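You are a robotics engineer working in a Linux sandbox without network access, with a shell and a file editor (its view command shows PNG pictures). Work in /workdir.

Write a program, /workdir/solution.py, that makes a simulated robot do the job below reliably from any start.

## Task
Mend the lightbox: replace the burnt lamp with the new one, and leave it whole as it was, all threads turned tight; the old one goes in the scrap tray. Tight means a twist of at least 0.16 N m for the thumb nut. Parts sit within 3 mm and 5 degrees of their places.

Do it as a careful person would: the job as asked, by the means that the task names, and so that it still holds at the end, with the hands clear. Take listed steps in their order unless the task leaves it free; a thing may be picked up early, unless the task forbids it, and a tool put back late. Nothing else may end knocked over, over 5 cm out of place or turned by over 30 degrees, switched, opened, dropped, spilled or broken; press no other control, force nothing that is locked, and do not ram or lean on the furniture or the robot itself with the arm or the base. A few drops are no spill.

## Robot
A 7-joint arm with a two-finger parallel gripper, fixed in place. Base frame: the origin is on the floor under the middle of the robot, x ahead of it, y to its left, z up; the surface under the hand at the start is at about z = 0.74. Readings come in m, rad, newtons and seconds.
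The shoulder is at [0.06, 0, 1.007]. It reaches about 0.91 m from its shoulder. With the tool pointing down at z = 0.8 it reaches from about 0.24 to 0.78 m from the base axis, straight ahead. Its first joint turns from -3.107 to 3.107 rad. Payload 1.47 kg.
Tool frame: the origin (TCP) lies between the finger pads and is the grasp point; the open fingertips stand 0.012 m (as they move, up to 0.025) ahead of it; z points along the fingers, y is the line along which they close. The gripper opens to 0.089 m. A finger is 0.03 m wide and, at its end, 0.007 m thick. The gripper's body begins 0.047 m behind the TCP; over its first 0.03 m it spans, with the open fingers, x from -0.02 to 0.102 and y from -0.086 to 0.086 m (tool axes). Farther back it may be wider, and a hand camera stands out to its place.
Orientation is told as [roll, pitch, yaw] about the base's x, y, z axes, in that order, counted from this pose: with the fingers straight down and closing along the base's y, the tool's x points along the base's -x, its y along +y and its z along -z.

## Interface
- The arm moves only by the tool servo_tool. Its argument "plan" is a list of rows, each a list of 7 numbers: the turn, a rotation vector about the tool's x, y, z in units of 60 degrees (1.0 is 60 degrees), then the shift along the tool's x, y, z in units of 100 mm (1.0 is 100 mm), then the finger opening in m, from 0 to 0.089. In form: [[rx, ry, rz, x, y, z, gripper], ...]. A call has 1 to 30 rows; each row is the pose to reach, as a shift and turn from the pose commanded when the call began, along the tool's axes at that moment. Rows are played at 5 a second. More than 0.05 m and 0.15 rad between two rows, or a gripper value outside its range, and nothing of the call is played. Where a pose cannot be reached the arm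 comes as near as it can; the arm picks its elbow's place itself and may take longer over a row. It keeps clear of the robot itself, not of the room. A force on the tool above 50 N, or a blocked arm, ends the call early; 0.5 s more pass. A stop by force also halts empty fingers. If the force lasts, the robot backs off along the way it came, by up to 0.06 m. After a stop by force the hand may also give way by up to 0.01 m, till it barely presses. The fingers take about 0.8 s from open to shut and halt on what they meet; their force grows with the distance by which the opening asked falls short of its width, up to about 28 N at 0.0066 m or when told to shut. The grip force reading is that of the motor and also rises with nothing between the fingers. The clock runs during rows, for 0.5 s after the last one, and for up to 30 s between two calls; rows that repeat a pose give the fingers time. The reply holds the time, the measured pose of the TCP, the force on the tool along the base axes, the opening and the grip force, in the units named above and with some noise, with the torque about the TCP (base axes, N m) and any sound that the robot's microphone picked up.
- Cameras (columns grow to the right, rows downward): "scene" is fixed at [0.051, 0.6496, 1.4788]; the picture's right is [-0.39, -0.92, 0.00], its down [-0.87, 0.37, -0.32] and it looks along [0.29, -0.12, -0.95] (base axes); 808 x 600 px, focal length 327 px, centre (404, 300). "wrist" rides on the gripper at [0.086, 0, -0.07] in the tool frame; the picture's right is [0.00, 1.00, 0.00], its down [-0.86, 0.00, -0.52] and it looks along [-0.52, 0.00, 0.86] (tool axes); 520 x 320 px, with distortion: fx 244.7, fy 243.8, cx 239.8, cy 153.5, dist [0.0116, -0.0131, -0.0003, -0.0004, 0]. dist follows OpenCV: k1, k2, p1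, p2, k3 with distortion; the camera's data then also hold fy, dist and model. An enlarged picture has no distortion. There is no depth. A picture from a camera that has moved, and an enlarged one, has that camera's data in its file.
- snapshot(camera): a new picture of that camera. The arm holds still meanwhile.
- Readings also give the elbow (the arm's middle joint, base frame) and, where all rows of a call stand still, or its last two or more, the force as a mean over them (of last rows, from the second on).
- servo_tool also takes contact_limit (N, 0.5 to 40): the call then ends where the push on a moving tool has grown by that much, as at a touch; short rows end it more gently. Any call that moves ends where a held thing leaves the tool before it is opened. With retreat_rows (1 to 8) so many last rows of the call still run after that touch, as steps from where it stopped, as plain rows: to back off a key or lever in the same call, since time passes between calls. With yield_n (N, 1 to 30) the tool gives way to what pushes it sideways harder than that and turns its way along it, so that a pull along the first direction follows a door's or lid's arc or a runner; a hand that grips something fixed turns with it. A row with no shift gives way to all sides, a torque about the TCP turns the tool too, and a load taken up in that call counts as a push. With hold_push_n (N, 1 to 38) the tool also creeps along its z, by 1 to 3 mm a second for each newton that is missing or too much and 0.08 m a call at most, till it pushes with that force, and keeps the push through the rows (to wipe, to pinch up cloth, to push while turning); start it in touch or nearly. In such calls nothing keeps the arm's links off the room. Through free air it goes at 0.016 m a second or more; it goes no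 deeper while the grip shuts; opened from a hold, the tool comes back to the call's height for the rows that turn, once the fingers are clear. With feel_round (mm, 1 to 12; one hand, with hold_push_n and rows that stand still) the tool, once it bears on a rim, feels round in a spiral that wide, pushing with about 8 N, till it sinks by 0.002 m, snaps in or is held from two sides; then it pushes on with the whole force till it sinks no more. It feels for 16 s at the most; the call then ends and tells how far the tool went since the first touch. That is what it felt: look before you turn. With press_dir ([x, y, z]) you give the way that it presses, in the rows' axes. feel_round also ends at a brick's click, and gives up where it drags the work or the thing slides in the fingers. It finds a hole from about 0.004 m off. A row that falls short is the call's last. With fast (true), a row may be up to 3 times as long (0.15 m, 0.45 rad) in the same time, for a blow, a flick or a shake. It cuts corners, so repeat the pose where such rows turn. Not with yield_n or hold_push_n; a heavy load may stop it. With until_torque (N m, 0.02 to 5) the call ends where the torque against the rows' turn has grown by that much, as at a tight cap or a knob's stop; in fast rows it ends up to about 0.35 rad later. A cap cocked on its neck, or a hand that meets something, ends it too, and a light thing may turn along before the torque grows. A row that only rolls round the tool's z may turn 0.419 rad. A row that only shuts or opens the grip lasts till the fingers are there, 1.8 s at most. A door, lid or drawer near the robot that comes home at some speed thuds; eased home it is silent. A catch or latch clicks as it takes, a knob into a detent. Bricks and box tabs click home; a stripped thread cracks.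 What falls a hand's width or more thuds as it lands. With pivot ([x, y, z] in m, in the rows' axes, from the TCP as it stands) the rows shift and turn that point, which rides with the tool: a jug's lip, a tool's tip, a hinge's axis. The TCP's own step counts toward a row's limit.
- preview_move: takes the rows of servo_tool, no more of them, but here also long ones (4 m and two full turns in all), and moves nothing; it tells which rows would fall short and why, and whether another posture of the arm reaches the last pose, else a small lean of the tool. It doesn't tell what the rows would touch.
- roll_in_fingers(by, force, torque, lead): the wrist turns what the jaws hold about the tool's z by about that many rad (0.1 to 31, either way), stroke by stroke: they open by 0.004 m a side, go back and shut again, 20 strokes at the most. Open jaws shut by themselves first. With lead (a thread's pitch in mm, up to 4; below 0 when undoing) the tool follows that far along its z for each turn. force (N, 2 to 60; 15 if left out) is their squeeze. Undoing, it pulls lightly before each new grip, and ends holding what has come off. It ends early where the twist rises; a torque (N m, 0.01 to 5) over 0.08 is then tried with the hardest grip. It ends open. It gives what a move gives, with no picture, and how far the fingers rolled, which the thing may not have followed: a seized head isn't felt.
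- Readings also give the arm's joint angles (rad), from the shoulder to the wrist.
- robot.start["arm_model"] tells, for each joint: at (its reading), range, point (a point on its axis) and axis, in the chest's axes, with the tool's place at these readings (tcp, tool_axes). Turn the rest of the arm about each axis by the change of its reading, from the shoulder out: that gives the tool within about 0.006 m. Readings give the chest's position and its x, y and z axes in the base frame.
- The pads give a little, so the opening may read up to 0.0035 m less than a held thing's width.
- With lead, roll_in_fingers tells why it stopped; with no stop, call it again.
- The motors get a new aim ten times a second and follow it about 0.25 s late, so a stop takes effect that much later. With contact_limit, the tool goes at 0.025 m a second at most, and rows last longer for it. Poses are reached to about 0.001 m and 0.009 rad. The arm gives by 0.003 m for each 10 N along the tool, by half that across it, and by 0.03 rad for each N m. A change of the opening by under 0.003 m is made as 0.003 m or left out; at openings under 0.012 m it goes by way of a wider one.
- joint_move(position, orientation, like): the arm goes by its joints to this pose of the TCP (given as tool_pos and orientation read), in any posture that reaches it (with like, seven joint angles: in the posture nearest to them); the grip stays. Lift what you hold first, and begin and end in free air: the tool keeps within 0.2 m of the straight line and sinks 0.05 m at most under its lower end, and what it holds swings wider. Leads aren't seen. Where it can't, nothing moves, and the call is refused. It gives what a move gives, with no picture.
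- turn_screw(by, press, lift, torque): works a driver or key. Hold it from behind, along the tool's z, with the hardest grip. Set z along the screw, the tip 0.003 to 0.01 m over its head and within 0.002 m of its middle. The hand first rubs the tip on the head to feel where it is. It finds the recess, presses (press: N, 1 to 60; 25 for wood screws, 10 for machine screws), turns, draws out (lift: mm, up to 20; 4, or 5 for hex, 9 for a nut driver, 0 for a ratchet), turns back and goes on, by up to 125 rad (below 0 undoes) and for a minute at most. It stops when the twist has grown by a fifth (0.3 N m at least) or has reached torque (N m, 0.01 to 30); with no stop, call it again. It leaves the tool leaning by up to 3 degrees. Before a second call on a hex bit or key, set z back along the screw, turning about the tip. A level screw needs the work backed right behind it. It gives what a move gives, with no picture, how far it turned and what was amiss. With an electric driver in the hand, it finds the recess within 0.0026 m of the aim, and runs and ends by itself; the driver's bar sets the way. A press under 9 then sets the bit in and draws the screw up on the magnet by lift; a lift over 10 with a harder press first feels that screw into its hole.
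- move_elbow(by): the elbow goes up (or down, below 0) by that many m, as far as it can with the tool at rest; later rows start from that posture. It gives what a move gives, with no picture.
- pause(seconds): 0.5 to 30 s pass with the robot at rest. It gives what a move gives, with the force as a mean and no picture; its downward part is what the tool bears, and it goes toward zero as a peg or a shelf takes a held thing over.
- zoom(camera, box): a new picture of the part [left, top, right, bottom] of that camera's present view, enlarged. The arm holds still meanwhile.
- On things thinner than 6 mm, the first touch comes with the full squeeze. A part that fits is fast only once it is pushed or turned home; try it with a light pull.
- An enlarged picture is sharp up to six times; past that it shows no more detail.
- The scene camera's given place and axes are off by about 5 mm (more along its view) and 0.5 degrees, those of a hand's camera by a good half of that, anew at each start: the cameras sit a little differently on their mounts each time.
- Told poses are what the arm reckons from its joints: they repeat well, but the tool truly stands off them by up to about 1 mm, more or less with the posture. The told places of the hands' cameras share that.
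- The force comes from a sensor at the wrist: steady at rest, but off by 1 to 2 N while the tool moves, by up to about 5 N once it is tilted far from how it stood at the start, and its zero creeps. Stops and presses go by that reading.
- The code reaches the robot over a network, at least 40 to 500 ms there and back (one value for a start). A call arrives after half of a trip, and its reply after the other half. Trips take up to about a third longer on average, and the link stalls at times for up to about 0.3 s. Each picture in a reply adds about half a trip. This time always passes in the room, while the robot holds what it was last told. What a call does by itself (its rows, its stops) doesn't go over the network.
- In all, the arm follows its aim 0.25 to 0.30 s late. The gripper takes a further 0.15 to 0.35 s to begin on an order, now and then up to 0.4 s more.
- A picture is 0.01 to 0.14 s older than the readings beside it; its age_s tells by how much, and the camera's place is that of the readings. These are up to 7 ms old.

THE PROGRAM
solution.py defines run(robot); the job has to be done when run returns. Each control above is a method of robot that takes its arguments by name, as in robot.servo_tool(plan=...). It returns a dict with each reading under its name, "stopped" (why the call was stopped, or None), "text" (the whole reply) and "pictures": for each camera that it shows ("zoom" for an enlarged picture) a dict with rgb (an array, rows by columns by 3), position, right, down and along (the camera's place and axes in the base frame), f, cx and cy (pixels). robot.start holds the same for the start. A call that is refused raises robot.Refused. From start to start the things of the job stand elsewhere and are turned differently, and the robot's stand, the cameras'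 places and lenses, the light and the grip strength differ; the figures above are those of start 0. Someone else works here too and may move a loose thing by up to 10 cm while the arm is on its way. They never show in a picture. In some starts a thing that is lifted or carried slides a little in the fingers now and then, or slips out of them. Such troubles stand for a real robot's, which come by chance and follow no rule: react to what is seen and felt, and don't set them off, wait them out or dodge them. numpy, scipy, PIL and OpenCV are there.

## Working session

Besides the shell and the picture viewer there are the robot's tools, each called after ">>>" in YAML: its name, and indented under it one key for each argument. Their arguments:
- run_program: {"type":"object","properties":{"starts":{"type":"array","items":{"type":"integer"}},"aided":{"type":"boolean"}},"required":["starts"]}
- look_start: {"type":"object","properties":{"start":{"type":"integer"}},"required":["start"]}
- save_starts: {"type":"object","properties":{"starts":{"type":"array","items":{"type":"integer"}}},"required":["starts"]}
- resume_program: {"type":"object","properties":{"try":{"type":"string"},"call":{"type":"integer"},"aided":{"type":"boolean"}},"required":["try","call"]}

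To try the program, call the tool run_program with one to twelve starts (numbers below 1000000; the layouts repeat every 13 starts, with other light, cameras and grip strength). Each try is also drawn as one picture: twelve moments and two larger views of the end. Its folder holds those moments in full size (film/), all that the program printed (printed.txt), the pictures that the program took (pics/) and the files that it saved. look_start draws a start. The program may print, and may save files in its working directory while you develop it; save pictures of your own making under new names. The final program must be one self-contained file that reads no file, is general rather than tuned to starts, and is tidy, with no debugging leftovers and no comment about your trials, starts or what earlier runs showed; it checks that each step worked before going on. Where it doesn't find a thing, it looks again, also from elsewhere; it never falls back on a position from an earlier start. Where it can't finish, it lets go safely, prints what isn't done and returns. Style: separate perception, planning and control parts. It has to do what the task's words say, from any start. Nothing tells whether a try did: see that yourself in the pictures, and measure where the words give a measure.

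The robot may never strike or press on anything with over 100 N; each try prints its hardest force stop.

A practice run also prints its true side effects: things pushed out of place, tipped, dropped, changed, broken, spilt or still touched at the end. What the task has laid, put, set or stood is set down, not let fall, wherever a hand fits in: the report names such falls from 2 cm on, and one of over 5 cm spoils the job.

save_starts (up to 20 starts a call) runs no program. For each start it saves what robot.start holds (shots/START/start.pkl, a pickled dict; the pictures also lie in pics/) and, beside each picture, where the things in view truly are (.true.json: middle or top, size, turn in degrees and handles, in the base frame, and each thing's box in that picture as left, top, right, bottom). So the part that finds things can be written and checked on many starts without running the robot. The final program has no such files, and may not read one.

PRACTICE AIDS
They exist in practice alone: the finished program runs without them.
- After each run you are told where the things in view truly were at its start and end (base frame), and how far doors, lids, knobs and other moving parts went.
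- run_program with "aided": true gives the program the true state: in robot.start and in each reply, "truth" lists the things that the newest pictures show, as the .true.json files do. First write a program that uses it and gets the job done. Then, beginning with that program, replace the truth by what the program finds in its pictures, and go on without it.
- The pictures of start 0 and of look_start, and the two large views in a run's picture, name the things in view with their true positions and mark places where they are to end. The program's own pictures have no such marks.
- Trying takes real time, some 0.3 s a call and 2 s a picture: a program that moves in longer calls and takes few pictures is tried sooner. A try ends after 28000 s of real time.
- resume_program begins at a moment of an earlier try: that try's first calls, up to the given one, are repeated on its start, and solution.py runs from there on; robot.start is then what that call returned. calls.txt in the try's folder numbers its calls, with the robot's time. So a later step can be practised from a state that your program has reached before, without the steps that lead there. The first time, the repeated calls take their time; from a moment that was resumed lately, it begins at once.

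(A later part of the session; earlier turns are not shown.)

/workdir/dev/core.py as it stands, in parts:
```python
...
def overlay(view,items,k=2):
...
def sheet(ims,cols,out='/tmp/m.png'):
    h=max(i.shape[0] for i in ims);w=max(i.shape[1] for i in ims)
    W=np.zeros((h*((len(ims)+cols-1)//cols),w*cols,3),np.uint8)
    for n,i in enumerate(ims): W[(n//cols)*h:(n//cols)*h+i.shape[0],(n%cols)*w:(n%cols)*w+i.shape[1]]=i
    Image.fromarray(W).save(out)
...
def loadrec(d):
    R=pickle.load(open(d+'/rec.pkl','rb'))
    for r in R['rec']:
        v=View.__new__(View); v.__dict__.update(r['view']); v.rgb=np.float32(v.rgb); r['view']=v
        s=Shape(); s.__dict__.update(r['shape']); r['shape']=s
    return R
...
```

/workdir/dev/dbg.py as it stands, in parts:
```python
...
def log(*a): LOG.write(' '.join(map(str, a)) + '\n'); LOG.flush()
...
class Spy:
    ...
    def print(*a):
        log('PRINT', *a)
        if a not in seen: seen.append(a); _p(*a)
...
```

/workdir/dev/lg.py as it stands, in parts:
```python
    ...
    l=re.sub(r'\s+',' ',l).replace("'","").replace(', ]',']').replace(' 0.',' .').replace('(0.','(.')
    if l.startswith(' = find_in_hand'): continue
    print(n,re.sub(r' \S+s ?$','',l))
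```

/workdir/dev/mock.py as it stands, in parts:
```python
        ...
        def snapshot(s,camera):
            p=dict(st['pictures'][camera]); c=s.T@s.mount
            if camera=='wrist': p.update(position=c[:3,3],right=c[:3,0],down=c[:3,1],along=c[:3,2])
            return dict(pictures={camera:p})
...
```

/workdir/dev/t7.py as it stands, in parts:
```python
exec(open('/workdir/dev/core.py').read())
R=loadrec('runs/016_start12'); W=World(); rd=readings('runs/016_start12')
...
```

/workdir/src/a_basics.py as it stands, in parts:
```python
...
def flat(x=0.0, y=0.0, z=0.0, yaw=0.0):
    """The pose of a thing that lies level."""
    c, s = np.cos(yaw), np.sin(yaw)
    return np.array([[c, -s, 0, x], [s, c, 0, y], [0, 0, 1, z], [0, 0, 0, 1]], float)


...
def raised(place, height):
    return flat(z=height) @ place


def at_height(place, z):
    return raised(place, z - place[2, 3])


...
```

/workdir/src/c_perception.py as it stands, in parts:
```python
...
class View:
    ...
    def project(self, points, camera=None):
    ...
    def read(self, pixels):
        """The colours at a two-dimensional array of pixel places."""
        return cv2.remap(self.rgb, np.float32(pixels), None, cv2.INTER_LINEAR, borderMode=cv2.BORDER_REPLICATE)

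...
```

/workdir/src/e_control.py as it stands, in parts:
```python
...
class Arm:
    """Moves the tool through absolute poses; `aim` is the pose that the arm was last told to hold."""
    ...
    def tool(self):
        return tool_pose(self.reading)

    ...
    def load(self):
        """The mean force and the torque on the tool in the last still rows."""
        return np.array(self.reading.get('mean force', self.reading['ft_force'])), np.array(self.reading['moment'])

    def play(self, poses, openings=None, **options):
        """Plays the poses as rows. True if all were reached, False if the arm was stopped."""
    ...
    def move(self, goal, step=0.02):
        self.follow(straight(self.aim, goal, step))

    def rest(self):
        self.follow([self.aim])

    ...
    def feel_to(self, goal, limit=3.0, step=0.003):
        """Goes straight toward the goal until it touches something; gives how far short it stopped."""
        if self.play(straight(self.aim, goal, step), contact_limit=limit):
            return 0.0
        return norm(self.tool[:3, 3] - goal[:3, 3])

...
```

```bash
cd /workdir; python dev/lg.py 018_3 285 345 v | cut -c1-220
```

```text
285 s20  [.5647,-.0538,.8654] F[0.36,-0.73,-0.02] M[.04,.1,.0] 0.0888 
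286  = find_near thumb nut .012 .73 (.6258 -0.0595 .7407 y21.50 t0.00)
286 > reach_down [thumb nut, (.6258 -0.0595 .7683 y-5.99 t0.00)]
287 s11  [.6265,-.0589,.7905] F[0.57,-0.35,-0.18] M[.02,.07,-.01] 0.0424 
288 s8 t:3.0 [.6263,-.0594,.7683] F[0.6,-0.4,0.1] M[.04,.1,.01] 0.042 
289 s2  [.6263,-.0593,.7683] F[0.49,-0.38,0.07] M[.04,.06,.01] 0.026 
289 > lift [thumb nut, (.0000 .0000 .0275 y-27.49 t0.00)]
290 s4  [.6268,-.0593,.7802] F[0.46,-0.36,-0.37] M[.06,.06,.0] 0.026 
290 > insert [thumb nut]
290 > locate [lightbox, ]
291 s14  [.6201,.1156,.841] F[0.53,-0.35,-0.09] M[.04,.08,.0] 0.026 
292 T thumb  .619 .116 .820 -15 0
292  = fast .59 [-0.3 .5 .2 -0. -0. . ]
292  = slid .74 [-5.8 2.5 -5.1 -0. .2 . ]
292  = find_near lightbox .012 .66 (.6402 .2304 .7410 y99.77 t0.03)
292  = find_near lightbox .15 .67 (.6402 .2304 .7410 y99.82 t0.03)
293 s9  [.6636,.1267,.8315] F[0.72,-0.43,-0.15] M[.05,.13,-.01] 0.026 
293  settled [ .8 -0. -0.1 -2.1 -2.2 -0.8]
293 > slide_on [(.6628 .1265 .8214 y12.65 t0.01)]
294 s6 t:2.5 [.6636,.1267,.8241] F[0.7,-0.5,0.5] M[.08,.09,.0] 0.026 ["stopped in row 6
295 s4  [.6625,.126,.8311] F[0.64,-0.36,-0.07] M[.04,.11,-.01] 0.026 
295 > locate [lightbox, ]
296 s9  [.619,.1171,.8406] F[0.66,-0.35,-0.18] M[.06,.1,.0] 0.026 
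297 T thumb  .618 .118 .819 -15 0
297  = fast .73 [-0. . -0. . -0. -0.]
297  = slid .71 [-2.4 .2 -2.4 . .2 -0. ]
297  = find_near lightbox .012 .64 (.6389 .2296 .7407 y100.51 t0.02)
297  = find_near lightbox .15 .65 (.6395 .2298 .7407 y100.19 t0.02)
298 s9  [.6623,.1256,.8307] F[0.69,-0.4,-0.12] M[.05,.12,.0] 0.026 
298  settled [-0.5 .4 .7 3.9 4.8 -3.4]
298 > slide_on [(.6627 .1261 .8214 y13.02 t0.01)]
299 s6 t:2.5 [.6625,.1257,.8242] F[1.4,-0.2,1.8] M[.04,.11,.0] 0.026 
300 s3  [.6624,.1257,.8242] F[1.02,-0.31,2.34] M[.03,.13,.01] 0.026 
301 s4  [.6617,.1254,.8306] F[0.84,-0.46,-0.01] M[.06,.15,-.01] 0.026 
302 s3  [.6633,.1268,.8303] F[0.57,-0.56,-0.12] M[.09,.1,-.01] 0.026 
302  settled [-0.7 .2 1.1 3.9 .8 -3.4]
302 > slide_on [(.6640 .1271 .8214 y13.02 t0.01)]
303 s6 t:2.5 [.6635,.1269,.8243] F[0.6,-0.5,0.7] M[.05,.13,.01] 0.026 ["stopped in row 6
304 s4  [.6634,.1269,.8311] F[0.62,-0.29,-0.09] M[.02,.09,-.01] 0.026 
305 s3  [.6613,.1252,.8314] F[0.84,-0.25,-0.04] M[.05,.14,.0] 0.026 
305  settled [-0.2 -0.2 . 3.9 .8 -3.4]
305 > slide_on [(.6615 .1250 .8214 y13.02 t0.01)]
306 s6 t:2.5 [.6616,.1252,.8242] F[1.1,0.0,1.2] M[.06,.11,.0] 0.026 
307 s3  [.6614,.1251,.8242] F[1.29,0.21,1.61] M[.04,.11,.0] 0.026 
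308 s4  [.6611,.1254,.8308] F[0.84,-0.39,-0.19] M[.03,.11,-.01] 0.026 
309 s3  [.6622,.1275,.8317] F[0.93,-0.49,-0.13] M[.05,.15,.0] 0.026 
309  settled [ .5 -0.1 -0.3 3.9 .8 -3.4]
309 > slide_on [(.6617 .1273 .8214 y13.02 t0.01)]
310 s6 t:2.5 [.6621,.1273,.8243] F[0.9,-0.5,0.1] M[.06,.14,.0] 0.026 
311 s3  [.6621,.1271,.8241] F[0.85,-0.49,0.03] M[.04,.14,.01] 0.026 
312 s4 t:3.0 [.6622,.1272,.8241] F[0.9,-0.5,0.5] M[.05,.16,.01] 0.026 ["stopped in row 3
312 > screw_on [thumb nut]
313 s2  [.6622,.1272,.8241] F[0.91,-0.55,0.2] M[.08,.15,.01] 0.0368 
314 s16  [.6581,.1256,.8238] F[0.96,-0.4,-0.08] M[.04,.16,.0] 0.0368 
315 s10  [.66,.1259,.833] F[-0.1,-1.5,11.9] M[.14,.16,.02] 0.0 
316 s9 torque:0.35 [.6614,.126,.8338] F[0.9,-0.3,0.6] M[.02,.14,.01] 0.0 ['stopped in row 5: the held thing left the tool; the commanded pose is now the measured o
316 > tighten [thumb nut]
317 s2  [.6614,.126,.8344] F[0.69,-0.3,1.35] M[.1,.14,.0] 0.0372 
318 s13  [.6586,.1258,.8337] F[0.88,-0.5,-0.13] M[.04,.17,.0] 0.0368 
319 r0 by:3.0,force:40,torque:0.24,lead:1.0 [.6586,.1258,.8336] F[0.97,-0.39,-0.1] M[.06,.15,.0] 0.0 ['fingers rolled: 0.0', 'strokes: 0', 'stopped: the jaws are shut, and hold nothing']
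320 s2  [.6586,.1258,.8337] F[0.98,-0.36,-0.12] M[.04,.16,.0] 0.0368 
321 s4  [.6579,.1249,.8337] F[0.97,-0.32,-0.07] M[.03,.18,.0] 0.0368 
322 r0 by:3.0,force:40,torque:0.24,lead:1.0 [.6579,.1249,.8337] F[0.97,-0.32,-0.11] M[.02,.18,-.01] 0.0 ['fingers rolled: 0.0', 'strokes: 0', 'stopped: the jaws are shut, and hold nothing']
323 s2  [.6579,.1249,.8337] F[0.99,-0.3,-0.1] M[.02,.16,.0] 0.0368 
324 s4  [.6588,.1259,.8336] F[0.97,-0.35,-0.09] M[.01,.14,.0] 0.0368 
325 r0 by:3.0,force:40,torque:0.24,lead:1.0 [.6589,.1258,.8336] F[1.05,-0.34,0.07] M[.01,.16,.01] 0.0 ['fingers rolled: 0.0', 'strokes: 0', 'stopped: the jaws are shut, and hold nothing']
326 s2  [.6589,.1258,.8336] F[1.04,-0.34,0.07] M[.05,.17,.0] 0.0368 
327 s4  [.6578,.1251,.8336] F[1.21,-0.39,0.19] M[.04,.19,.01] 0.0368 
328 r0 by:3.0,force:40,torque:0.24,lead:1.0 [.6578,.1251,.8336] F[1.2,-0.36,0.22] M[.05,.2,.01] 0.0 ['fingers rolled: 0.0', 'strokes: 0', 'stopped: the jaws are shut, and hold nothing']
329 s2  [.6579,.1251,.8336] F[1.2,-0.38,0.22] M[.05,.22,.01] 0.0368 
330 s4  [.6586,.1261,.8336] F[0.98,-0.14,0.32] M[.01,.15,.01] 0.0368 
331 r0 by:3.0,force:40,torque:0.24,lead:1.0 [.6586,.1261,.8337] F[0.93,-0.11,0.29] M[.02,.12,.01] 0.0 ['fingers rolled: 0.0', 'strokes: 0', 'stopped: the jaws are shut, and hold nothing']
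331 !! tighten the nut does not get tight
331 !! screw_on the nut does not get tight
331 !! install the nut does not get tight
331 > install [thumb nut]
331 > remove [thumb nut]
331 > unscrew [thumb nut]
331 > locate [lightbox]
332 s14  [.6245,.3084,.8654] F[1.05,-0.42,0.13] M[.08,.2,-.01] 0.0888 
333 T thumb  .660 .163 .786 -41 153
333  = find_near lightbox .012 .84 (.6413 .2285 .7400 y99.81 t0.09)
333 > reach_down [thumb nut, (.6594 .1241 .8123 y11.70 t0.00)]
334 s18  [.6593,.1236,.8343] F[0.79,-0.35,-0.02] M[.02,.13,-.01] 0.0372 
335 s8 t:3.0 [.6597,.1233,.813] F[1.2,-0.7,1.7] M[.04,.14,-.02] 0.0372 
336 s2  [.6582,.1246,.8114] F[0.59,0.03,0.83] M[.05,.18,.01] 0.0056 
337 s2  [.6592,.1237,.8128] F[0.81,0.32,-0.32] M[.01,.18,-.02] 0.0368 
338 s4  [.6589,.1238,.8338] F[0.71,-0.33,0.12] M[.02,.15,.0] 0.0368 
338 !! reach_down the fingers did not get the thumb nut
338 !! unscrew the fingers did not get the thumb nut
338 !! remove the fingers did not get the thumb nut
338 !! install the fingers did not get the thumb nut
338 > install [thumb nut]
338 > remove [thumb nut]
338 > unscrew [thumb nut]
338 > locate [lightbox]
339 s18  [.6271,.3074,.8652] F[1.06,-0.2,0.11] M[.02,.17,.0] 0.0883 
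340 T face f .641 .231 .779 -80 0; thumb  .660 .164 .786 -41 154
340  = find_near lightbox .012 .8 (.6413 .2282 .7400 y99.83 t0.12)
340 > reach_down [thumb nut, (.6594 .1238 .8123 y11.68 t0.00)]
341 s18  [.6592,.1231,.8345] F[0.95,-0.13,-0.04] M[-.01,.15,-.01] 0.0377 
342 s8 t:3.0 [.659,.1234,.8119] F[1.0,-0.3,0.2] M[.03,.17,.01] 0.0377 
343 s2  [.6591,.1242,.8125] F[0.92,0.3,0.24] M[.04,.2,.0] 0.0056 
344 s2  [.6591,.1237,.8127] F[0.77,0.18,0.24] M[.0,.16,.01] 0.0368 
345 s4  [.6592,.1238,.8342] F[0.87,-0.24,0.14] M[.02,.16,-.01] 0.0368 
345 !! reach_down the fingers did not get the thumb nut
345 !! unscrew the fingers did not get the thumb nut
345 !! remove the fingers did not get the thumb nut
345 !! install the fingers did not get the thumb nut
345 > install [thumb nut]
345 > remove [thumb nut]
345 > unscrew [thumb nut]
345 > locate [lightbox]
```

```bash
cd /workdir; cat > dev/nutv.py <<'E'
exec(open('/workdir/dev/core.py').read())
ims=[]
for d in sys.argv[1:]:
    R=loadrec('runs/'+d)
    last=-99
    for r in R['rec']:
        if r['fn']=='find_in_hand' and r['thing']=='thumb nut':
            v=r['view']
            c=v.project(r['args'][0][:3,3]+[0,0,0.007])
            im=overlay(v,[(r['shape'],r['args'][0])],3)
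            x,y=int(c[0]*3),int(c[1]*3)
            im=np.ascontiguousarray(im[max(0,y-100):y+100,x-110:x+110])
            cv2.putText(im,'%s #%d'%(d[-7:],r['n']),(2,12),0,0.45,(255,255,0))
            if r['n']-last>12: ims.append(im); last=r['n']
sheet(ims[:24],6)
E
python dev/nutv.py 018_start3 018_start4 018_start0 018_start11
```

```text
(no output)
```

View /tmp/m.png

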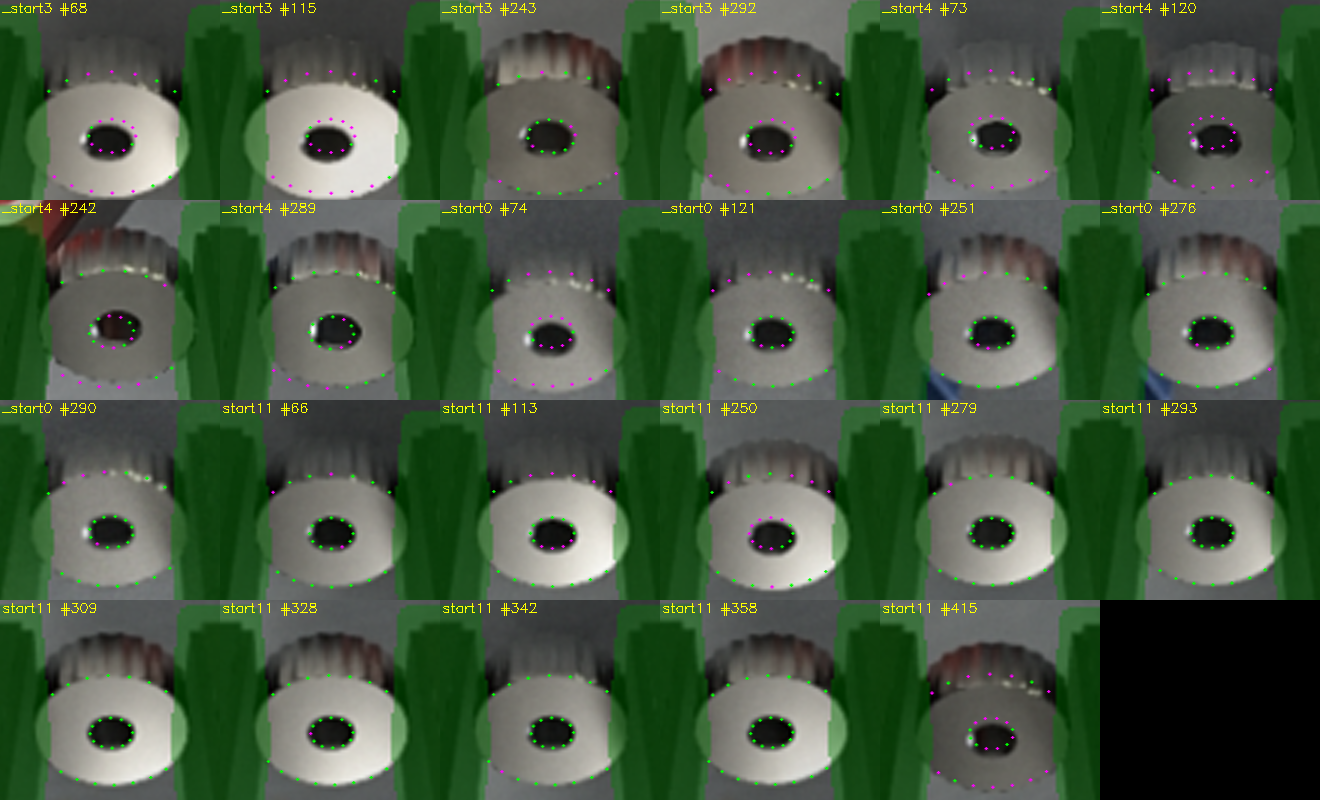

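```bash
cd /workdir; for s in 0 1 2 3 4 5 6 7 8 9 10 11; do echo "== $s"; python - <<E
import re
n=0;cur=None;out=[]
for l in open('runs/018_start$s/log.txt'):
    m=re.match(r'#(\d+)',l)
    if m:n=int(m[1])
    if l.startswith('   = find_in_hand'):
        k=re.match(r'\s+= find_in_hand (\w+ \w+)\s+(\S+) .* d \[(.*)\]',l)
        d=[float(x) for x in k[3].split()]
        if max(map(abs,d[:3]))>1.2 or max(map(abs,d[3:]))>8 or float(k[2])<0.55: out.append('%d %s %s %s'%(n,k[1][-5:],k[2],' '.join('%g'%x for x in d)))
print(' | '.join(out))
E
done
```

```text
== 0
133 frame 0.74 -2.6 0.3 0.1 0.1 45.5 3.5 | 169  lamp 0.89 1.5 -0.1 -7.1 0 -150.2 0
== 1
113 b nut 0.95 -5.7 -0.2 -4.1 0 -0.2 0 | 135  face 0.93 -1.3 -0.2 0.6 0 -0 -2.5 | 242  face 0.93 -1.4 -0.1 0.9 -0 0 0.2 | 270 frame 0.9 -1.6 -0.1 0.1 -0 3.6 -1
== 2
78 b nut 0.89 -2.3 -1.1 1.6 -0 -0.4 -0 | 147  face 0.98 -1.7 0.6 1 -0 -0 -1.4 | 226 frame 0.77 -1.3 0.5 0.8 0 0 1.3
== 3
68 b nut 0.92 -5.4 0.5 -3.5 -0.1 0.9 0 | 115 b nut 0.93 -3.7 0.4 -1.7 -0 -1.4 -0 | 292 b nut 0.74 -3.8 2.5 -3.1 -0 0.2 0
== 4
142  face 0.87 1.3 -0.9 0.8 0 0 2.7 | 166  lamp 0.94 1 -1.4 2 -0.2 150.4 -2.2 | 181  lamp 0.92 1.3 -0.7 -0.3 0.1 -0 -2.3 | 242 b nut 0.88 -0.1 -1.3 -0.9 -0 -0.3 -0 | 289 b nut 0.84 -2.7 -3.4 -4.5 -0.1 0.6 0
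== 5
143  face 0.91 1.4 -0.2 1 -0.1 -0 -1.5 | 289 b nut 0.82 -5.2 -1.5 -3.9 -0 1.1 0
== 6
68 b nut 0.96 -5.1 -0.5 -3.9 0 -0.2 -0 | 115 b nut 0.96 -3.7 -0.4 -1.9 0 -1.6 0 | 137  face 0.92 -0.8 0.4 -4.7 -0.1 58.8 0.6 | 174  lamp 0.87 1.4 -0.4 0.3 0 0 0.2 | 199  face 0.9 -1.7 0.4 -3.9 0 55.3 1.1
== 7

== 8
80 b nut 0.98 -5.3 -0.2 -3.2 -0 1.3 0 | 138 frame 0.83 0.1 -0.3 -5 -0.2 -57.1 3.7 | 150  face 0.95 -1.2 -0.2 2.3 -0 -2.9 -2.2 | 161  lamp 0.8 0.9 -0.2 -3.1 0 1.1 1.1
== 9
73 b nut 0.8 -4.9 -0.6 -4 0 0.5 -0 | 142  face 0.93 -0.9 0.5 -5.9 -0 64.1 -2.2 | 154  lamp 0.87 0.2 0.5 -3 -0.1 2.1 -2.3 | 201  face 0.92 -0.4 0.5 -5.6 -0.1 76.5 -2 | 219 frame 0.85 -2.3 0.6 0.4 -0 -1.2 -1.2
== 10
128 frame 0.38 -0.4 -0 -0.2 0 -0 -0.5 | 132 frame 0.75 -0.7 0.6 -6.8 -0 8.4 -2.5 | 155  lamp 0.8 -1.9 -0 -2.3 -0 5.1 1.9 | 173  lamp 0.92 0.2 0 -1.4 0 -3.9 1.1
== 11
66 b nut 0.88 -1.9 -0.3 -1.8 0 -1.4 0 | 113 b nut 0.95 -3 -0.3 -2.3 0 -3.1 0 | 125 frame 0.53 0.5 0.5 0 -0 0 1.5 | 137  face 0.93 0.4 0.1 4.8 0 6.6 -1.7 | 250 b nut 0.96 -3.1 -0.2 -1.9 0 -2.4 0 | 304 b nut 0.97 -2.6 -0.2 -2.1 0 -2.6 0 | 353 b nut 0.96 -3.2 -0.2 -2.5 -0 -3.4 0
```

```bash
cd /workdir; python dev/lg.py 018_0 244 292 | cut -c1-200; echo; python dev/lg.py 018_11 244 293 | grep -v slide_on | cut -c1-200
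```

```text
245  = find_near thumb nut .012 .87 (.6026 .3718 .7407 y53.20 t0.00)
245 > reach_down [thumb nut, (.6026 .3718 .7683 y34.41 t0.00)]
248 > lift [thumb nut, (.0000 -0.0000 .0275 y-18.79 t0.00)]
249 > insert [thumb nut]
249 > locate [lightbox, ]
251 T thumb  .323 .503 .822 40 2
251  = fast .85 [-0.1 -0.1 .1 .1 -0. -0. ]
251  = find_near lightbox .012 .88 (.4422 .5105 .7408 y165.88 t0.06)
254  settled [-0.2 -0.1 -0.7 9.1 -0. 3. ]
254 > slide_on [(.3393 .5365 .8182 y64.49 t0.00)]
256 > locate [lightbox, ]
258 T thumb  .323 .502 .821 40 1
258  = fast .87 [-0. -0. . . . -0.]
258  = find_near lightbox .012 .89 (.4420 .5104 .7409 y166.00 t0.05)
260  settled [-0.2 -0.6 -0. -0.9 -0. .2]
260 > slide_on [(.3390 .5362 .8182 y64.62 t0.01)]
263  settled [ .2 .7 .3 -0.9 -0. .2]
263 > slide_on [(.3392 .5378 .8182 y64.62 t0.01)]
266  settled [-0.1 -0.1 .4 -0.9 -0. .2]
266 > slide_on [(.3389 .5346 .8182 y64.62 t0.01)]
269  settled [ . -0.4 -0.1 -0.9 -0. .2]
269 > slide_on [(.3375 .5364 .8182 y64.62 t0.01)]
272  settled [ .2 .7 .5 -0.9 -0. .2]
272 > slide_on [(.3406 .5360 .8182 y64.62 t0.01)]
274 > locate [lightbox, ]
276 T thumb  .323 .502 .821 41 1
276  = fast .86 [-0. -0. . . . .]
276  = find_near lightbox .012 .89 (.4423 .5105 .7408 y165.93 t0.06)
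277  settled [ .1 -0.1 -0.5 -0.9 -0. -1.1]
277 > slide_on [(.3379 .5383 .8182 y64.55 t0.01)]
280  settled [-0.5 -0.7 .3 -0.9 -0. -1.1]
280 > slide_on [(.3407 .5347 .8182 y64.55 t0.01)]
283  settled [ .2 .6 -0.1 -0.9 -0. -1.1]
283 > slide_on [(.3411 .5379 .8182 y64.55 t0.01)]
286  settled [-0.9 .1 -0.3 -0.9 -0. -1.1]
286 > slide_on [(.3375 .5351 .8182 y64.55 t0.01)]
288 !! insert the thumb nut does not go on
288 !! install the thumb nut does not go on
288 > install [thumb nut]
288 > remove [thumb nut]
288 > park []
288 > set_down [(.6123 .3605 .7408 y71.95 t0.00)]
290 T thumb  .612 .361 .762 38 1
290  = fast .83 [-0. -0. -0. . -0. .]
291 > let_go [(.6123 .3605 .7408 y71.95 t0.00)]

244  = find_near thumb nut .012 .79 (.5609 .1556 .7407 y17.79 t0.00)
244 > reach_down [thumb nut, (.5609 .1556 .7683 y17.23 t0.00)]
247 > lift [thumb nut, (.0000 .0000 .0275 y-0.55 t0.00)]
248 > insert [thumb nut]
248 > locate [lightbox, ]
250 T thumb  .541 .253 .820 -29 0
250  = fast .69 [-0.4 -0.3 .2 . -0. . ]
250  = slid .96 [-3.1 -0.2 -3.9 . -2.4 . ]
250  = find_near lightbox .012 .79 (.6395 .1839 .7408 y115.06 t0.06)
252  settled [-0.3 .6 .4 -3. 4.4 -3.7]
254 > locate [lightbox, ]
256 T thumb  .540 .254 .820 -29 1
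256  = fast .94 [-0. -0.1 -0.1 . -0. . ]
256  = find_near lightbox .012 .81 (.6397 .1838 .7408 y115.07 t0.05)
257  settled [-0.8 -0.4 .3 4. 2.4 -3.5]
263  settled [ . .3 .3 -4.9 -6.6 3.5]
266  settled [-0. .3 .4 5. .4 3.5]
272  settled [ .3 . .3 -4. 2.4 -3.5]
275  settled [-0.7 .2 .5 3. -1.6 -3.5]
277 > locate [lightbox, ]
279 T thumb  .541 .254 .820 -29 1
279  = fast .9 [ . -0. -0. -0. -0. .]
279  = find_near lightbox .012 .8 (.6398 .1836 .7408 y115.09 t0.05)
280  settled [-0.4 -0.4 .1 -4. 4.4 2.9]
283  settled [0. .4 .5 5. .5 3.9]
286  settled [-0.1 -0.3 .3 -5. -6.6 -0.1]
289  settled [-1. .3 .1 5. 4.4 -0.1]
291 !! insert the thumb nut does not go on
291 !! install the thumb nut does not go on
291 > install [thumb nut]
291 > remove [thumb nut]
291 > park []
291 > set_down [(.5598 .1436 .7408 y18.11 t0.00)]
293 T thumb  .563 .145 .765 -37 1
293  = fast .92 [ . -0.1 -0. -0. -0. . ]
```

```bash
cd /workdir; python dev/lg.py 018_0 252 266 v | cut -c1-170; python - <<'E'
import glob,json
for d in sorted(glob.glob('shots/*'))[:14]:
    t=json.load(open(glob.glob(d+'/pics/*scene*.true.json')[0]))
    t=t if isinstance(t,list) else t.get('things',t)
    print(d,[(x['name'][:9],x.get('size')) for x in t if 'nut' in x['name']][:1])
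print(json.dumps(t)[:1500])
E
```

```text
252 s9  [.3388,.5366,.8294] F[0.39,0.16,-0.12] M[.0,.05,.01] 0.026 
253 s5  [.3388,.5366,.829] F[0.36,-0.11,-0.01] M[.02,.07,.01] 0.026 
254 s5  [.3391,.5364,.8289] F[0.35,-0.07,-0.14] M[.01,.04,.01] 0.026 
254  settled [-0.2 -0.1 -0.7 9.1 -0. 3. ]
254 > slide_on [(.3393 .5365 .8182 y64.49 t0.00)]
255 s6 t:2.5 [.3394,.5365,.8229] F[0.3,-0.1,0.7] M[.01,.03,.01] 0.026 ["stopped in row 6
256 s4  [.339,.5366,.8281] F[0.3,-0.21,-0.05] M[.02,.05,.0] 0.026 
256 > locate [lightbox, ]
257 s9  [.3223,.5003,.841] F[0.42,-0.08,0.02] M[.03,.04,.02] 0.026 
258 T thumb  .323 .502 .821 40 1
258  = fast .87 [-0. -0. . . . -0.]
258  = find_near lightbox .012 .89 (.4420 .5104 .7409 y166.00 t0.05)
259 s9  [.3385,.5361,.828] F[0.48,-0.07,0.01] M[.03,.07,.01] 0.026 
260 s5  [.3384,.5363,.8282] F[0.43,-0.14,0.03] M[.01,.05,.01] 0.026 
260  settled [-0.2 -0.6 -0. -0.9 -0. .2]
260 > slide_on [(.3390 .5362 .8182 y64.62 t0.01)]
261 s6 t:2.5 [.3382,.5362,.8231] F[0.3,0.0,0.4] M[.03,.02,.02] 0.026 ["stopped in row 6
262 s4  [.3394,.5364,.8281] F[0.28,-0.14,-0.16] M[.03,.05,.0] 0.026 
263 s3  [.34,.5377,.8279] F[0.3,-0.23,-0.12] M[.05,.03,.0] 0.026 
263  settled [ .2 .7 .3 -0.9 -0. .2]
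263 > slide_on [(.3392 .5378 .8182 y64.62 t0.01)]
264 s6 t:2.5 [.34,.5378,.823] F[0.4,-0.3,0.6] M[.04,.04,.01] 0.026 ["stopped in row 6
265 s4  [.339,.5381,.8282] F[0.26,-0.2,0.02] M[.03,.03,.01] 0.026 
266 s3  [.3387,.5346,.8278] F[0.25,-0.07,-0.05] M[.02,.04,.0] 0.026 
266  settled [-0.1 -0.1 .4 -0.9 -0. .2]
266 > slide_on [(.3389 .5346 .8182 y64.62 t0.01)]
shots/0 [('thumb nut', [0.026, 0.026, 0.014])]
shots/1 [('thumb nut', [0.026, 0.026, 0.014])]
shots/10 [('thumb nut', [0.026, 0.026, 0.014])]
shots/11 [('thumb nut', [0.026, 0.026, 0.014])]
shots/12 [('thumb nut', [0.026, 0.026, 0.014])]
shots/2 [('thumb nut', [0.026, 0.026, 0.014])]
shots/3 [('thumb nut', [0.026, 0.026, 0.014])]
shots/4 [('thumb nut', [0.026, 0.026, 0.014])]
shots/5 [('thumb nut', [0.026, 0.026, 0.014])]
shots/6 [('thumb nut', [0.026, 0.026, 0.014])]
shots/7 [('thumb nut', [0.026, 0.026, 0.014])]
shots/8 [('thumb nut', [0.026, 0.026, 0.014])]
shots/9 [('thumb nut', [0.026, 0.026, 0.014])]
[{"name": "lightbox housing", "centre": [0.749, 0.144, 0.768], "size": [0.284, 0.064, 0.056], "yaw": -46.0, "tilt": 0, "foot_top_z": [0.74, 0.796], "box": [338, 367, 422, 379]}, {"name": "new lamp", "centre": [0.895, -0.066, 0.75], "size": [0.15, 0.018, 0.02], "yaw": 28.0, "tilt": 0, "foot_top_z": [0.74, 0.76], "box": [448, 364, 461, 395]}, {"name": "sign face", "centre": [0.749, 0.144, 0.765], "size": [0.24, 0.052, 0.018], "yaw": -46.0, "tilt": 0, "foot_top_z": [0.756, 0.774], "box": [344, 362, 415, 374]}, {"name": "face frame", "centre": [0.749, 0.144, 0.779], "size": [0.244, 0.056, 0.01], "yaw": -46.0, "tilt": 0, "foot_top_z": [0.774, 0.784], "box": [343, 358, 416, 370]}, {"name": "thumb nut", "centre": [0.676, 0.221, 0.791], "size": [0.026, 0.026, 0.014], "yaw": -46.0, "tilt": 0, "foot_top_z": [0.784, 0.798],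 "box": [345, 357, 353, 364]}, {"name": "thumb nut", "centre": [0.823, 0.067, 0.791], "size": [0.026, 0.026, 0.014], "yaw": -46.0, "tilt": 0, "foot_top_z": [0.784, 0.798], "box": [408, 358, 415, 364]}, {"name": "scrap tray", "top": [0.561, 0.243, 0.744], "size": [0.082, 0.192], "yaw": -45.0}, {"name": "brown mailer right front ear", "centre": [0.274, 0.321, 0.741], "handles": [[0.293, 0.308, 0.741]], "moves": "turns", "axis": [-0.71, -0.71, 0.0], "pivot": [0.254, 0.339, 0.741], "now": -0.0, "shut_open": [90.0, 0.0], "box": [205, 409, 233, 424]}, {"name": "brown mailer right outer wall", "centre": [0.345, 0.38, 0.741], "moves": "turns", "axis": [-0.71, -0.71, 0.0], "pi
```

```bash
cd /workdir; cp solution.py /tmp/sol_018.py; cat src/a_basics.py src/b_models.py src/d_planning.py src/e_control.py > solution.py; cat >> solution.py <<'E'

def run(robot):
    arm=Arm(robot); arm.opening=0.0
    base=arm.tool.copy()
    def P(tag): print(tag, arm.reading['t'], np.round(1e3*(arm.tool[:3,3]-base[:3,3]),1), arm.reading.get('mean force',arm.reading['ft_force']), arm.gap, [x for x in arm.reading['text'].split('\n') if x.split(':')[0] not in ('t','tool_pos','orientation','ft_force','moment','finger_gap','finger_force','joint angles','elbow','chest position','chest axes',"joints allow a turn about the tool's z of",'mean force')])
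    found=[]
    for d in ((0,0),(3,0),(0,-3),(-3,2),(2,3)):
        above=flat(d[0]*1e-3,d[1]*1e-3)@base
        arm.move(above,0.004)
        arm.feel_to(raised(above,-0.016),2.5,0.0015); P('touch %s'%(d,))
        arm.play([arm.aim]*3,hold_push_n=8,feel_round=6); arm.aim=arm.tool; P('felt')
        arm.rest(); P('rest'); found.append(arm.tool)
        arm.move(at_height(arm.aim,base[2,3]),0.004)
    c=at_height(found[-1],base[2,3])
    for d in ((0,0),(.7,0),(1.4,0),(2.1,0),(-.7,0),(-1.4,0),(-2.1,0),(0,.7),(0,1.4),(0,2.1),(0,-.7),(0,-1.4),(0,-2.1)):
        above=flat(d[0]*1e-3,d[1]*1e-3)@c
        arm.move(above,0.004)
        arm.feel_to(raised(above,-0.016),2.5,0.0015); print(d,np.round(1e3*(arm.tool[:3,3]-base[:3,3]),1),arm.reading['ft_force'])
        arm.move(at_height(arm.aim,base[2,3]),0.004)
    robot.snapshot(camera='wrist')
E
```

```text
(no output)
```

>>> resume_program:
  try: "018_start0"
  call: 254
  aided: true

```text
start 0: the program ran to its end; ended at 817 s after 65 calls; force stops 0; side effects: lb nut0 is still touched; picture: runs/019_start0/film.png
truly, at the start (base frame, m): lightbox housing middle [0.442, 0.549, 0.768], turned -14.0 degrees; new lamp middle [0.673, 0.468, 0.75], turned -91.0 degrees; sign face middle [0.442, 0.549, 0.765], turned -14.0 degrees; face frame middle [0.442, 0.549, 0.779], turned -14.0 degrees; thumb nut middle [0.339, 0.575, 0.791], turned -14.0 degrees; thumb nut middle [0.545, 0.524, 0.791], turned -14.0 degrees; scrap tray top [0.225, 0.518, 0.744], turned 0.0 degrees; scrap tray middle [0.225, 0.518, 0.752], turned 0.0 degrees; brown mailer right inner wall middle [0.044, 0.462, 0.741], turned to 0.0 degrees (shut 90.0, open 0.0); brown mailer right wall top middle [0.01, 0.462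, 0.741], turned to 0.0 degrees (shut 90.0, open 0.0); brown mailer right outer wall middle [-0.025, 0.463, 0.741], turned to 0.0 degrees (shut 90.0, open 0.0); leaflet middle [0.39, 0.801, 0.873], turned 11.0 degrees; brown mailer right front ear middle [-0.033, 0.371, 0.741], turned to -0.0 degrees (shut 90.0, open 0.0); brown mailer right back ear middle [-0.032, 0.554, 0.741], turned to 0.0 degrees (shut 90.0, open 0.0)
truly, at the end (base frame, m): lightbox housing middle [0.416, 0.514, 0.768], turned -11.0 degrees; sign face middle [0.416, 0.514, 0.765], turned -11.0 degrees; face frame middle [0.417, 0.513, 0.779], turned -11.0 degrees; thumb nut middle [0.34, 0.534, 0.814], turned 49.0 degrees; burnt lamp middle [0.222, 0.518, 0.754], turned 91.0 degrees; scrap tray top [0.223, 0.518, 0.744], turned 0.0 degrees; scrap tray middle [0.223, 0.518, 0.752], turned 0.0 degrees; leaflet middle [0.39, 0.805, 0.873], turned 10.0 degrees; brown mailer right inner wall middle [0.044, 0.462, 0.741], turned to 0.0 degrees (shut 90.0, open 0.0); brown mailer right wall top middle [0.01, 0.462, 0.741], turned to 0.0 degrees (shut 90.0, open 0.0); brown mailer right outer wall middle [-0.025, 0.463, 0.741], turned to 0.0 degrees (shut 90.0, open 0.0); brown mailer right back ear middle [-0.032, 0.554, 0.741], turned to 0.0 degrees (shut 90.0, open 0.0); brown mailer right lid wing middle [-0.044, 0.648, 0.741], turned to 0.0 degrees (shut 90.0, open 0.0); brown mailer right front ear middle [-0.033, 0.371, 0.741], turned to -0.0 degrees (shut 90.0, open 0.0)
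truly, parts that move: brown mailer right inner wall turns from 90 (shut) to 0 (open) degrees: 0 at the start, 0 to 0 on the way, 0 at the end; brown mailer right wall top turns from 90 (shut) to 0 (open) degrees: 0 at the start, 0 to 0 on the way, 0 at the end; brown mailer right outer wall turns from 90 (shut) to 0 (open) degrees: 0 at the start, 0 to 0 on the way, 0 at the end; brown mailer right front ear turns from 90 (shut) to 0 (open) degrees: -0 at the start, -0 to -0 on the way, -0 at the end; brown mailer right back ear turns from 90 (shut) to 0 (open) degrees: 0 at the start, 0 to 0 on the way, 0 at the end; brown mailer right lid wing turns from 90 (shut) to 0 (open) degrees: 0 at the start, 0 to 0 on the way, 0 at the end; brown mailer back wall turns from 90 (shut) to 0 (open) degrees: -0 at the start, -0 to -0 on the way, -0 at the end; brown mailer lid turns from 90 (shut) to 0 (open) degrees: -0 at the start, -0 to -0 on the way, -0 at the end
nt since the first touch: [-0.0013, -0.0051, -0.0068]', 'stopped in row 3: it sank and bears again, or is held from two sides; the commanded pose is now the measured one']
rest 661.5 [ -1.3  -4.6 -12.6] [0.15, 0.1, 0.43] 0.0257 []
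touch (3, 0) 666.7 [ 2.6  0.2 -6.4] [0.2, -0.5, 0.8] 0.0257 ["stopped in row 7: the force on the tool changed by as much as was asked; the commanded pose now lies on the row's line, as far along as the tool got"]
felt 674.4 [ -0.2   1.3 -13.9] [0.08, 0.6, 7.07] 0.0252 ['the tool went since the first touch: [-0.0032, 0.0003, -0.0069]', 'stopped in row 3: it sank and bears again, or is held from two sides; the commanded pose is now the measured one']
rest 675.7 [ -0.2   1.4 -13.9] [0.23, -0.08, 1.09] 0.0252 []
touch (0, -3) 681.2 [ 0.  -2.3 -9.1] [0.2, -0.3, 0.6] 0.0252 ["stopped in row 8: the force on the tool changed by as much as was asked; the commanded pose now lies on the row's line, as far along as the tool got"]
felt 687.1 [ -4.9   1.6 -14.7] [0.69, 0.37, 7.04] 0.0252 ['the tool went since the first touch: [-0.0053, 0.0034, -0.0054]', 'stopped in row 3: it sank and bears again, or is held from two sides; the commanded pose is now the measured one']
rest 688.4 [ -5.    1.5 -14.6] [0.54, 0.3, 1.24] 0.0252 []
touch (-3, 2) 694.3 [ -3.3   2.6 -15.4] [0.4, 0.4, 1.3] 0.0252 []
felt 711.7 [ -1.9  -4.1 -18.1] [0.22, 0.03, 7.73] 0.0252 ['the tool went since the first touch: [0.0015, -0.007, -0.0002]']
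rest 712.9 [ -2.4  -4.1 -18.1] [5.99, 0.38, 8.4] 0.0252 []
touch (2, 3) 719.0 [ -4.3   2.1 -17.8] [0.2, 0.0, 0.7] 0.0252 ["stopped in row 9: the force on the tool changed by as much as was asked; the commanded pose now lies on the row's line, as far along as the tool got"]
felt 736.2 [  0.4  -1.6 -19.8] [0.1, -0.14, 7.83] 0.0252 ['the tool went since the first touch: [0.0042, -0.005, -0.0018]']
rest 737.4 [  0.4  -1.6 -19.8] [3.0, 2.51, 6.55] 0.0252 []
(0, 0) [ -2.3  -3.8 -19.2] [0.3, 0.0, 0.6]
(0.7, 0) [  1.   -2.2 -15.9] [0.0, 0.1, -0.1]
(1.4, 0) [  2.1  -2.5 -16. ] [0.3, 0.1, 0.0]
(2.1, 0) [  2.2  -2.2 -16.4] [0.2, -0.2, -0.2]
(-0.7, 0) [  0.2  -2.6 -15.9] [0.1, -0.1, 0.1]
(-1.4, 0) [ -0.4  -2.1 -15.6] [0.2, 0.1, 0.1]
(-2.1, 0) [ -1.2  -2.1 -16. ] [0.1, 0.1, -0.2]
(0, 0.7) [  0.2  -1.3 -15.7] [0.3, 0.0, 0.0]
(0, 1.4) [  1.1  -1.  -15.7] [0.3, 0.0, 0.2]
(0, 2.1) [  0.8  -0.2 -15.9] [0.2, 0.2, 0.1]
(0, -0.7) [  0.6  -3.1 -16.2] [0.2, 0.2, 0.0]
(0, -1.4) [  0.7  -3.5 -16. ] [0.3, 0.2, 0.1]
(0, -2.1) [  0.4  -4.1 -15.8] [0.2, 0.0, 0.0]
```

```bash
cd /workdir; cat src/a_basics.py src/b_models.py src/d_planning.py src/e_control.py > solution.py; cat >> solution.py <<'E'

def run(robot):
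    arm=Arm(robot); arm.opening=0.0
    base=arm.tool.copy()
    for j in range(-3,4):
        row=[]
        for i in range(-3,4):
            above=flat(i*1e-3,j*1e-3)@base
            arm.move(above,0.004); p0=arm.tool[:3,3]
            arm.feel_to(raised(above,-0.009),2.0,0.0015); d=1e3*(arm.tool[:3,3]-base[:3,3])
            row.append('%+.1f,%+.1f:%.1f'%(d[0],d[1],-d[2])+('*' if d[2]<-8 else ' '))
            arm.move(at_height(arm.aim,base[2,3]),0.004)
        print(' '.join(row))
    r=robot.snapshot(camera='wrist')
    print([(t['name'],t['centre'],t['yaw']) for t in r['truth'] if 'centre' in t and 'mailer' not in t['name']])
E
head -3 runs/019_start0/printed.txt | cut -c1-300
```

```text
touch (0, 0) 655.4 [ 0.   0.2 -5.7] [0.3, -0.1, 0.5] 0.026 ["stopped in row 6: the force on the tool changed by as much as was asked; the commanded pose now lies on the row's line, as far along as the tool got"]
felt 660.2 [ -1.2  -4.6 -12.6] [-0.47, -1.07, 6.55] 0.0257 ['the tool went since the first touch: [-0.0013, -0.0051, -0.0068]', 'stopped in row 3: it sank and bears again, or is held from two sides; the commanded pose is now the measured one']
rest 661.5 [ -1.3  -4.6 -12.6] [0.15, 0.1, 0.43] 0.0257 []
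```

>>> resume_program:
  try: "018_start0"
  call: 254
  aided: true

```text
start 0: the program ran to its end; ended at 874 s after 148 calls; force stops 0; side effects: lb nut0 is still touched; picture: runs/020_start0/film.png
truly, at the start (base frame, m): lightbox housing middle [0.442, 0.549, 0.768], turned -14.0 degrees; new lamp middle [0.673, 0.468, 0.75], turned -91.0 degrees; sign face middle [0.442, 0.549, 0.765], turned -14.0 degrees; face frame middle [0.442, 0.549, 0.779], turned -14.0 degrees; thumb nut middle [0.339, 0.575, 0.791], turned -14.0 degrees; thumb nut middle [0.545, 0.524, 0.791], turned -14.0 degrees; scrap tray top [0.225, 0.518, 0.744], turned 0.0 degrees; scrap tray middle [0.225, 0.518, 0.752], turned 0.0 degrees; brown mailer right inner wall middle [0.044, 0.462, 0.741], turned to 0.0 degrees (shut 90.0, open 0.0); brown mailer right wall top middle [0.01, 0.462, 0.741], turned to 0.0 degrees (shut 90.0, open 0.0); brown mailer right outer wall middle [-0.025, 0.463, 0.741], turned to 0.0 degrees (shut 90.0, open 0.0); leaflet middle [0.39, 0.801, 0.873], turned 11.0 degrees; brown mailer right front ear middle [-0.033, 0.371, 0.741], turned to -0.0 degrees (shut 90.0, open 0.0); brown mailer right back ear middle [-0.032, 0.554, 0.741], turned to 0.0 degrees (shut 90.0, open 0.0)
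truly, at the end (base frame, m): lightbox housing middle [0.442, 0.51, 0.768], turned -14.0 degrees; sign face middle [0.443, 0.511, 0.765], turned -14.0 degrees; face frame middle [0.442, 0.511, 0.779], turned -14.0 degrees; thumb nut middle [0.343, 0.542, 0.809], turned 50.0 degrees; burnt lamp middle [0.223, 0.518, 0.754], turned 91.0 degrees; scrap tray top [0.225, 0.518, 0.744], turned 0.0 degrees; scrap tray middle [0.225, 0.518, 0.752], turned 0.0 degrees; leaflet middle [0.39, 0.805, 0.873], turned 10.0 degrees; brown mailer right inner wall middle [0.044, 0.462, 0.741], turned to 0.0 degrees (shut 90.0, open 0.0); brown mailer right wall top middle [0.01, 0.462, 0.741], turned to 0.0 degrees (shut 90.0, open 0.0); brown mailer right back ear middle [-0.032, 0.554, 0.741], turned to 0.0 degrees (shut 90.0, open 0.0); brown mailer right outer wall middle [-0.025, 0.463, 0.741], turned to 0.0 degrees (shut 90.0, open 0.0); brown mailer right lid wing middle [-0.044, 0.648, 0.741], turned to 0.0 degrees (shut 90.0, open 0.0); brown mailer right front ear middle [-0.033, 0.371, 0.741], turned to -0.0 degrees (shut 90.0, open 0.0)
truly, parts that move: brown mailer right inner wall turns from 90 (shut) to 0 (open) degrees: 0 at the start, 0 to 0 on the way, 0 at the end; brown mailer right wall top turns from 90 (shut) to 0 (open) degrees: 0 at the start, 0 to 0 on the way, 0 at the end; brown mailer right outer wall turns from 90 (shut) to 0 (open) degrees: 0 at the start, 0 to 0 on the way, 0 at the end; brown mailer right front ear turns from 90 (shut) to 0 (open) degrees: -0 at the start, -0 to -0 on the way, -0 at the end; brown mailer right back ear turns from 90 (shut) to 0 (open) degrees: 0 at the start, 0 to 0 on the way, 0 at the end; brown mailer right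 lid wing turns from 90 (shut) to 0 (open) degrees: 0 at the start, 0 to 0 on the way, 0 at the end
-3.2,-2.3:5.7  -2.3,-3.3:5.6  -1.0,-2.7:8.7* +0.0,-2.9:9.6* +1.8,-2.9:5.9  +1.8,-3.4:5.8  +3.3,-2.9:5.9 
-3.0,-1.9:5.7  -1.1,-2.3:6.7  -1.5,-2.2:6.2  -0.3,-1.8:6.5  +0.3,-1.9:6.6  +2.9,-2.4:5.9  +2.9,-2.0:5.9 
-3.4,-0.6:5.9  -0.9,-1.7:6.8  -1.6,-0.9:6.0  +0.2,-1.0:5.9  +1.0,-1.1:5.9  +1.9,-1.2:6.0  +3.2,-0.5:6.1 
-2.9,-0.2:6.0  -1.8,-0.2:5.8  -1.0,-0.1:6.1  +0.0,+0.0:6.0  +1.0,-0.5:6.0  +1.8,-0.3:6.0  +3.1,+0.7:6.0 
-2.1,+1.0:5.8  -2.5,+0.8:5.9  -0.7,+0.3:5.6  -0.3,+1.5:5.8  +1.2,+1.0:6.0  +2.3,+0.7:6.1  +3.2,+1.3:5.8 
-3.1,+1.7:5.8  -2.1,+2.0:6.0  -1.4,+1.7:5.9  +0.3,+2.3:5.7  +1.1,+1.7:5.9  +2.3,+2.2:5.8  +3.2,+2.1:5.9 
-2.3,+2.8:6.0  -2.6,+2.3:6.0  -1.0,+3.8:5.8  +0.3,+2.5:6.0  +1.4,+3.1:6.1  +2.1,+2.8:6.3  +2.6,+3.5:6.2 
[('lightbox housing', [0.442, 0.51, 0.768], -14.0), ('sign face', [0.443, 0.511, 0.765], -14.0), ('face frame', [0.442, 0.511, 0.779], -14.0), ('thumb nut', [0.343, 0.542, 0.809], 50.0), ('burnt lamp', [0.223, 0.518, 0.754], 91.0), ('scrap tray', [0.225, 0.518, 0.752], 0.0), ('leaflet', [0.39, 0.805, 0.873], 10.0)]
```

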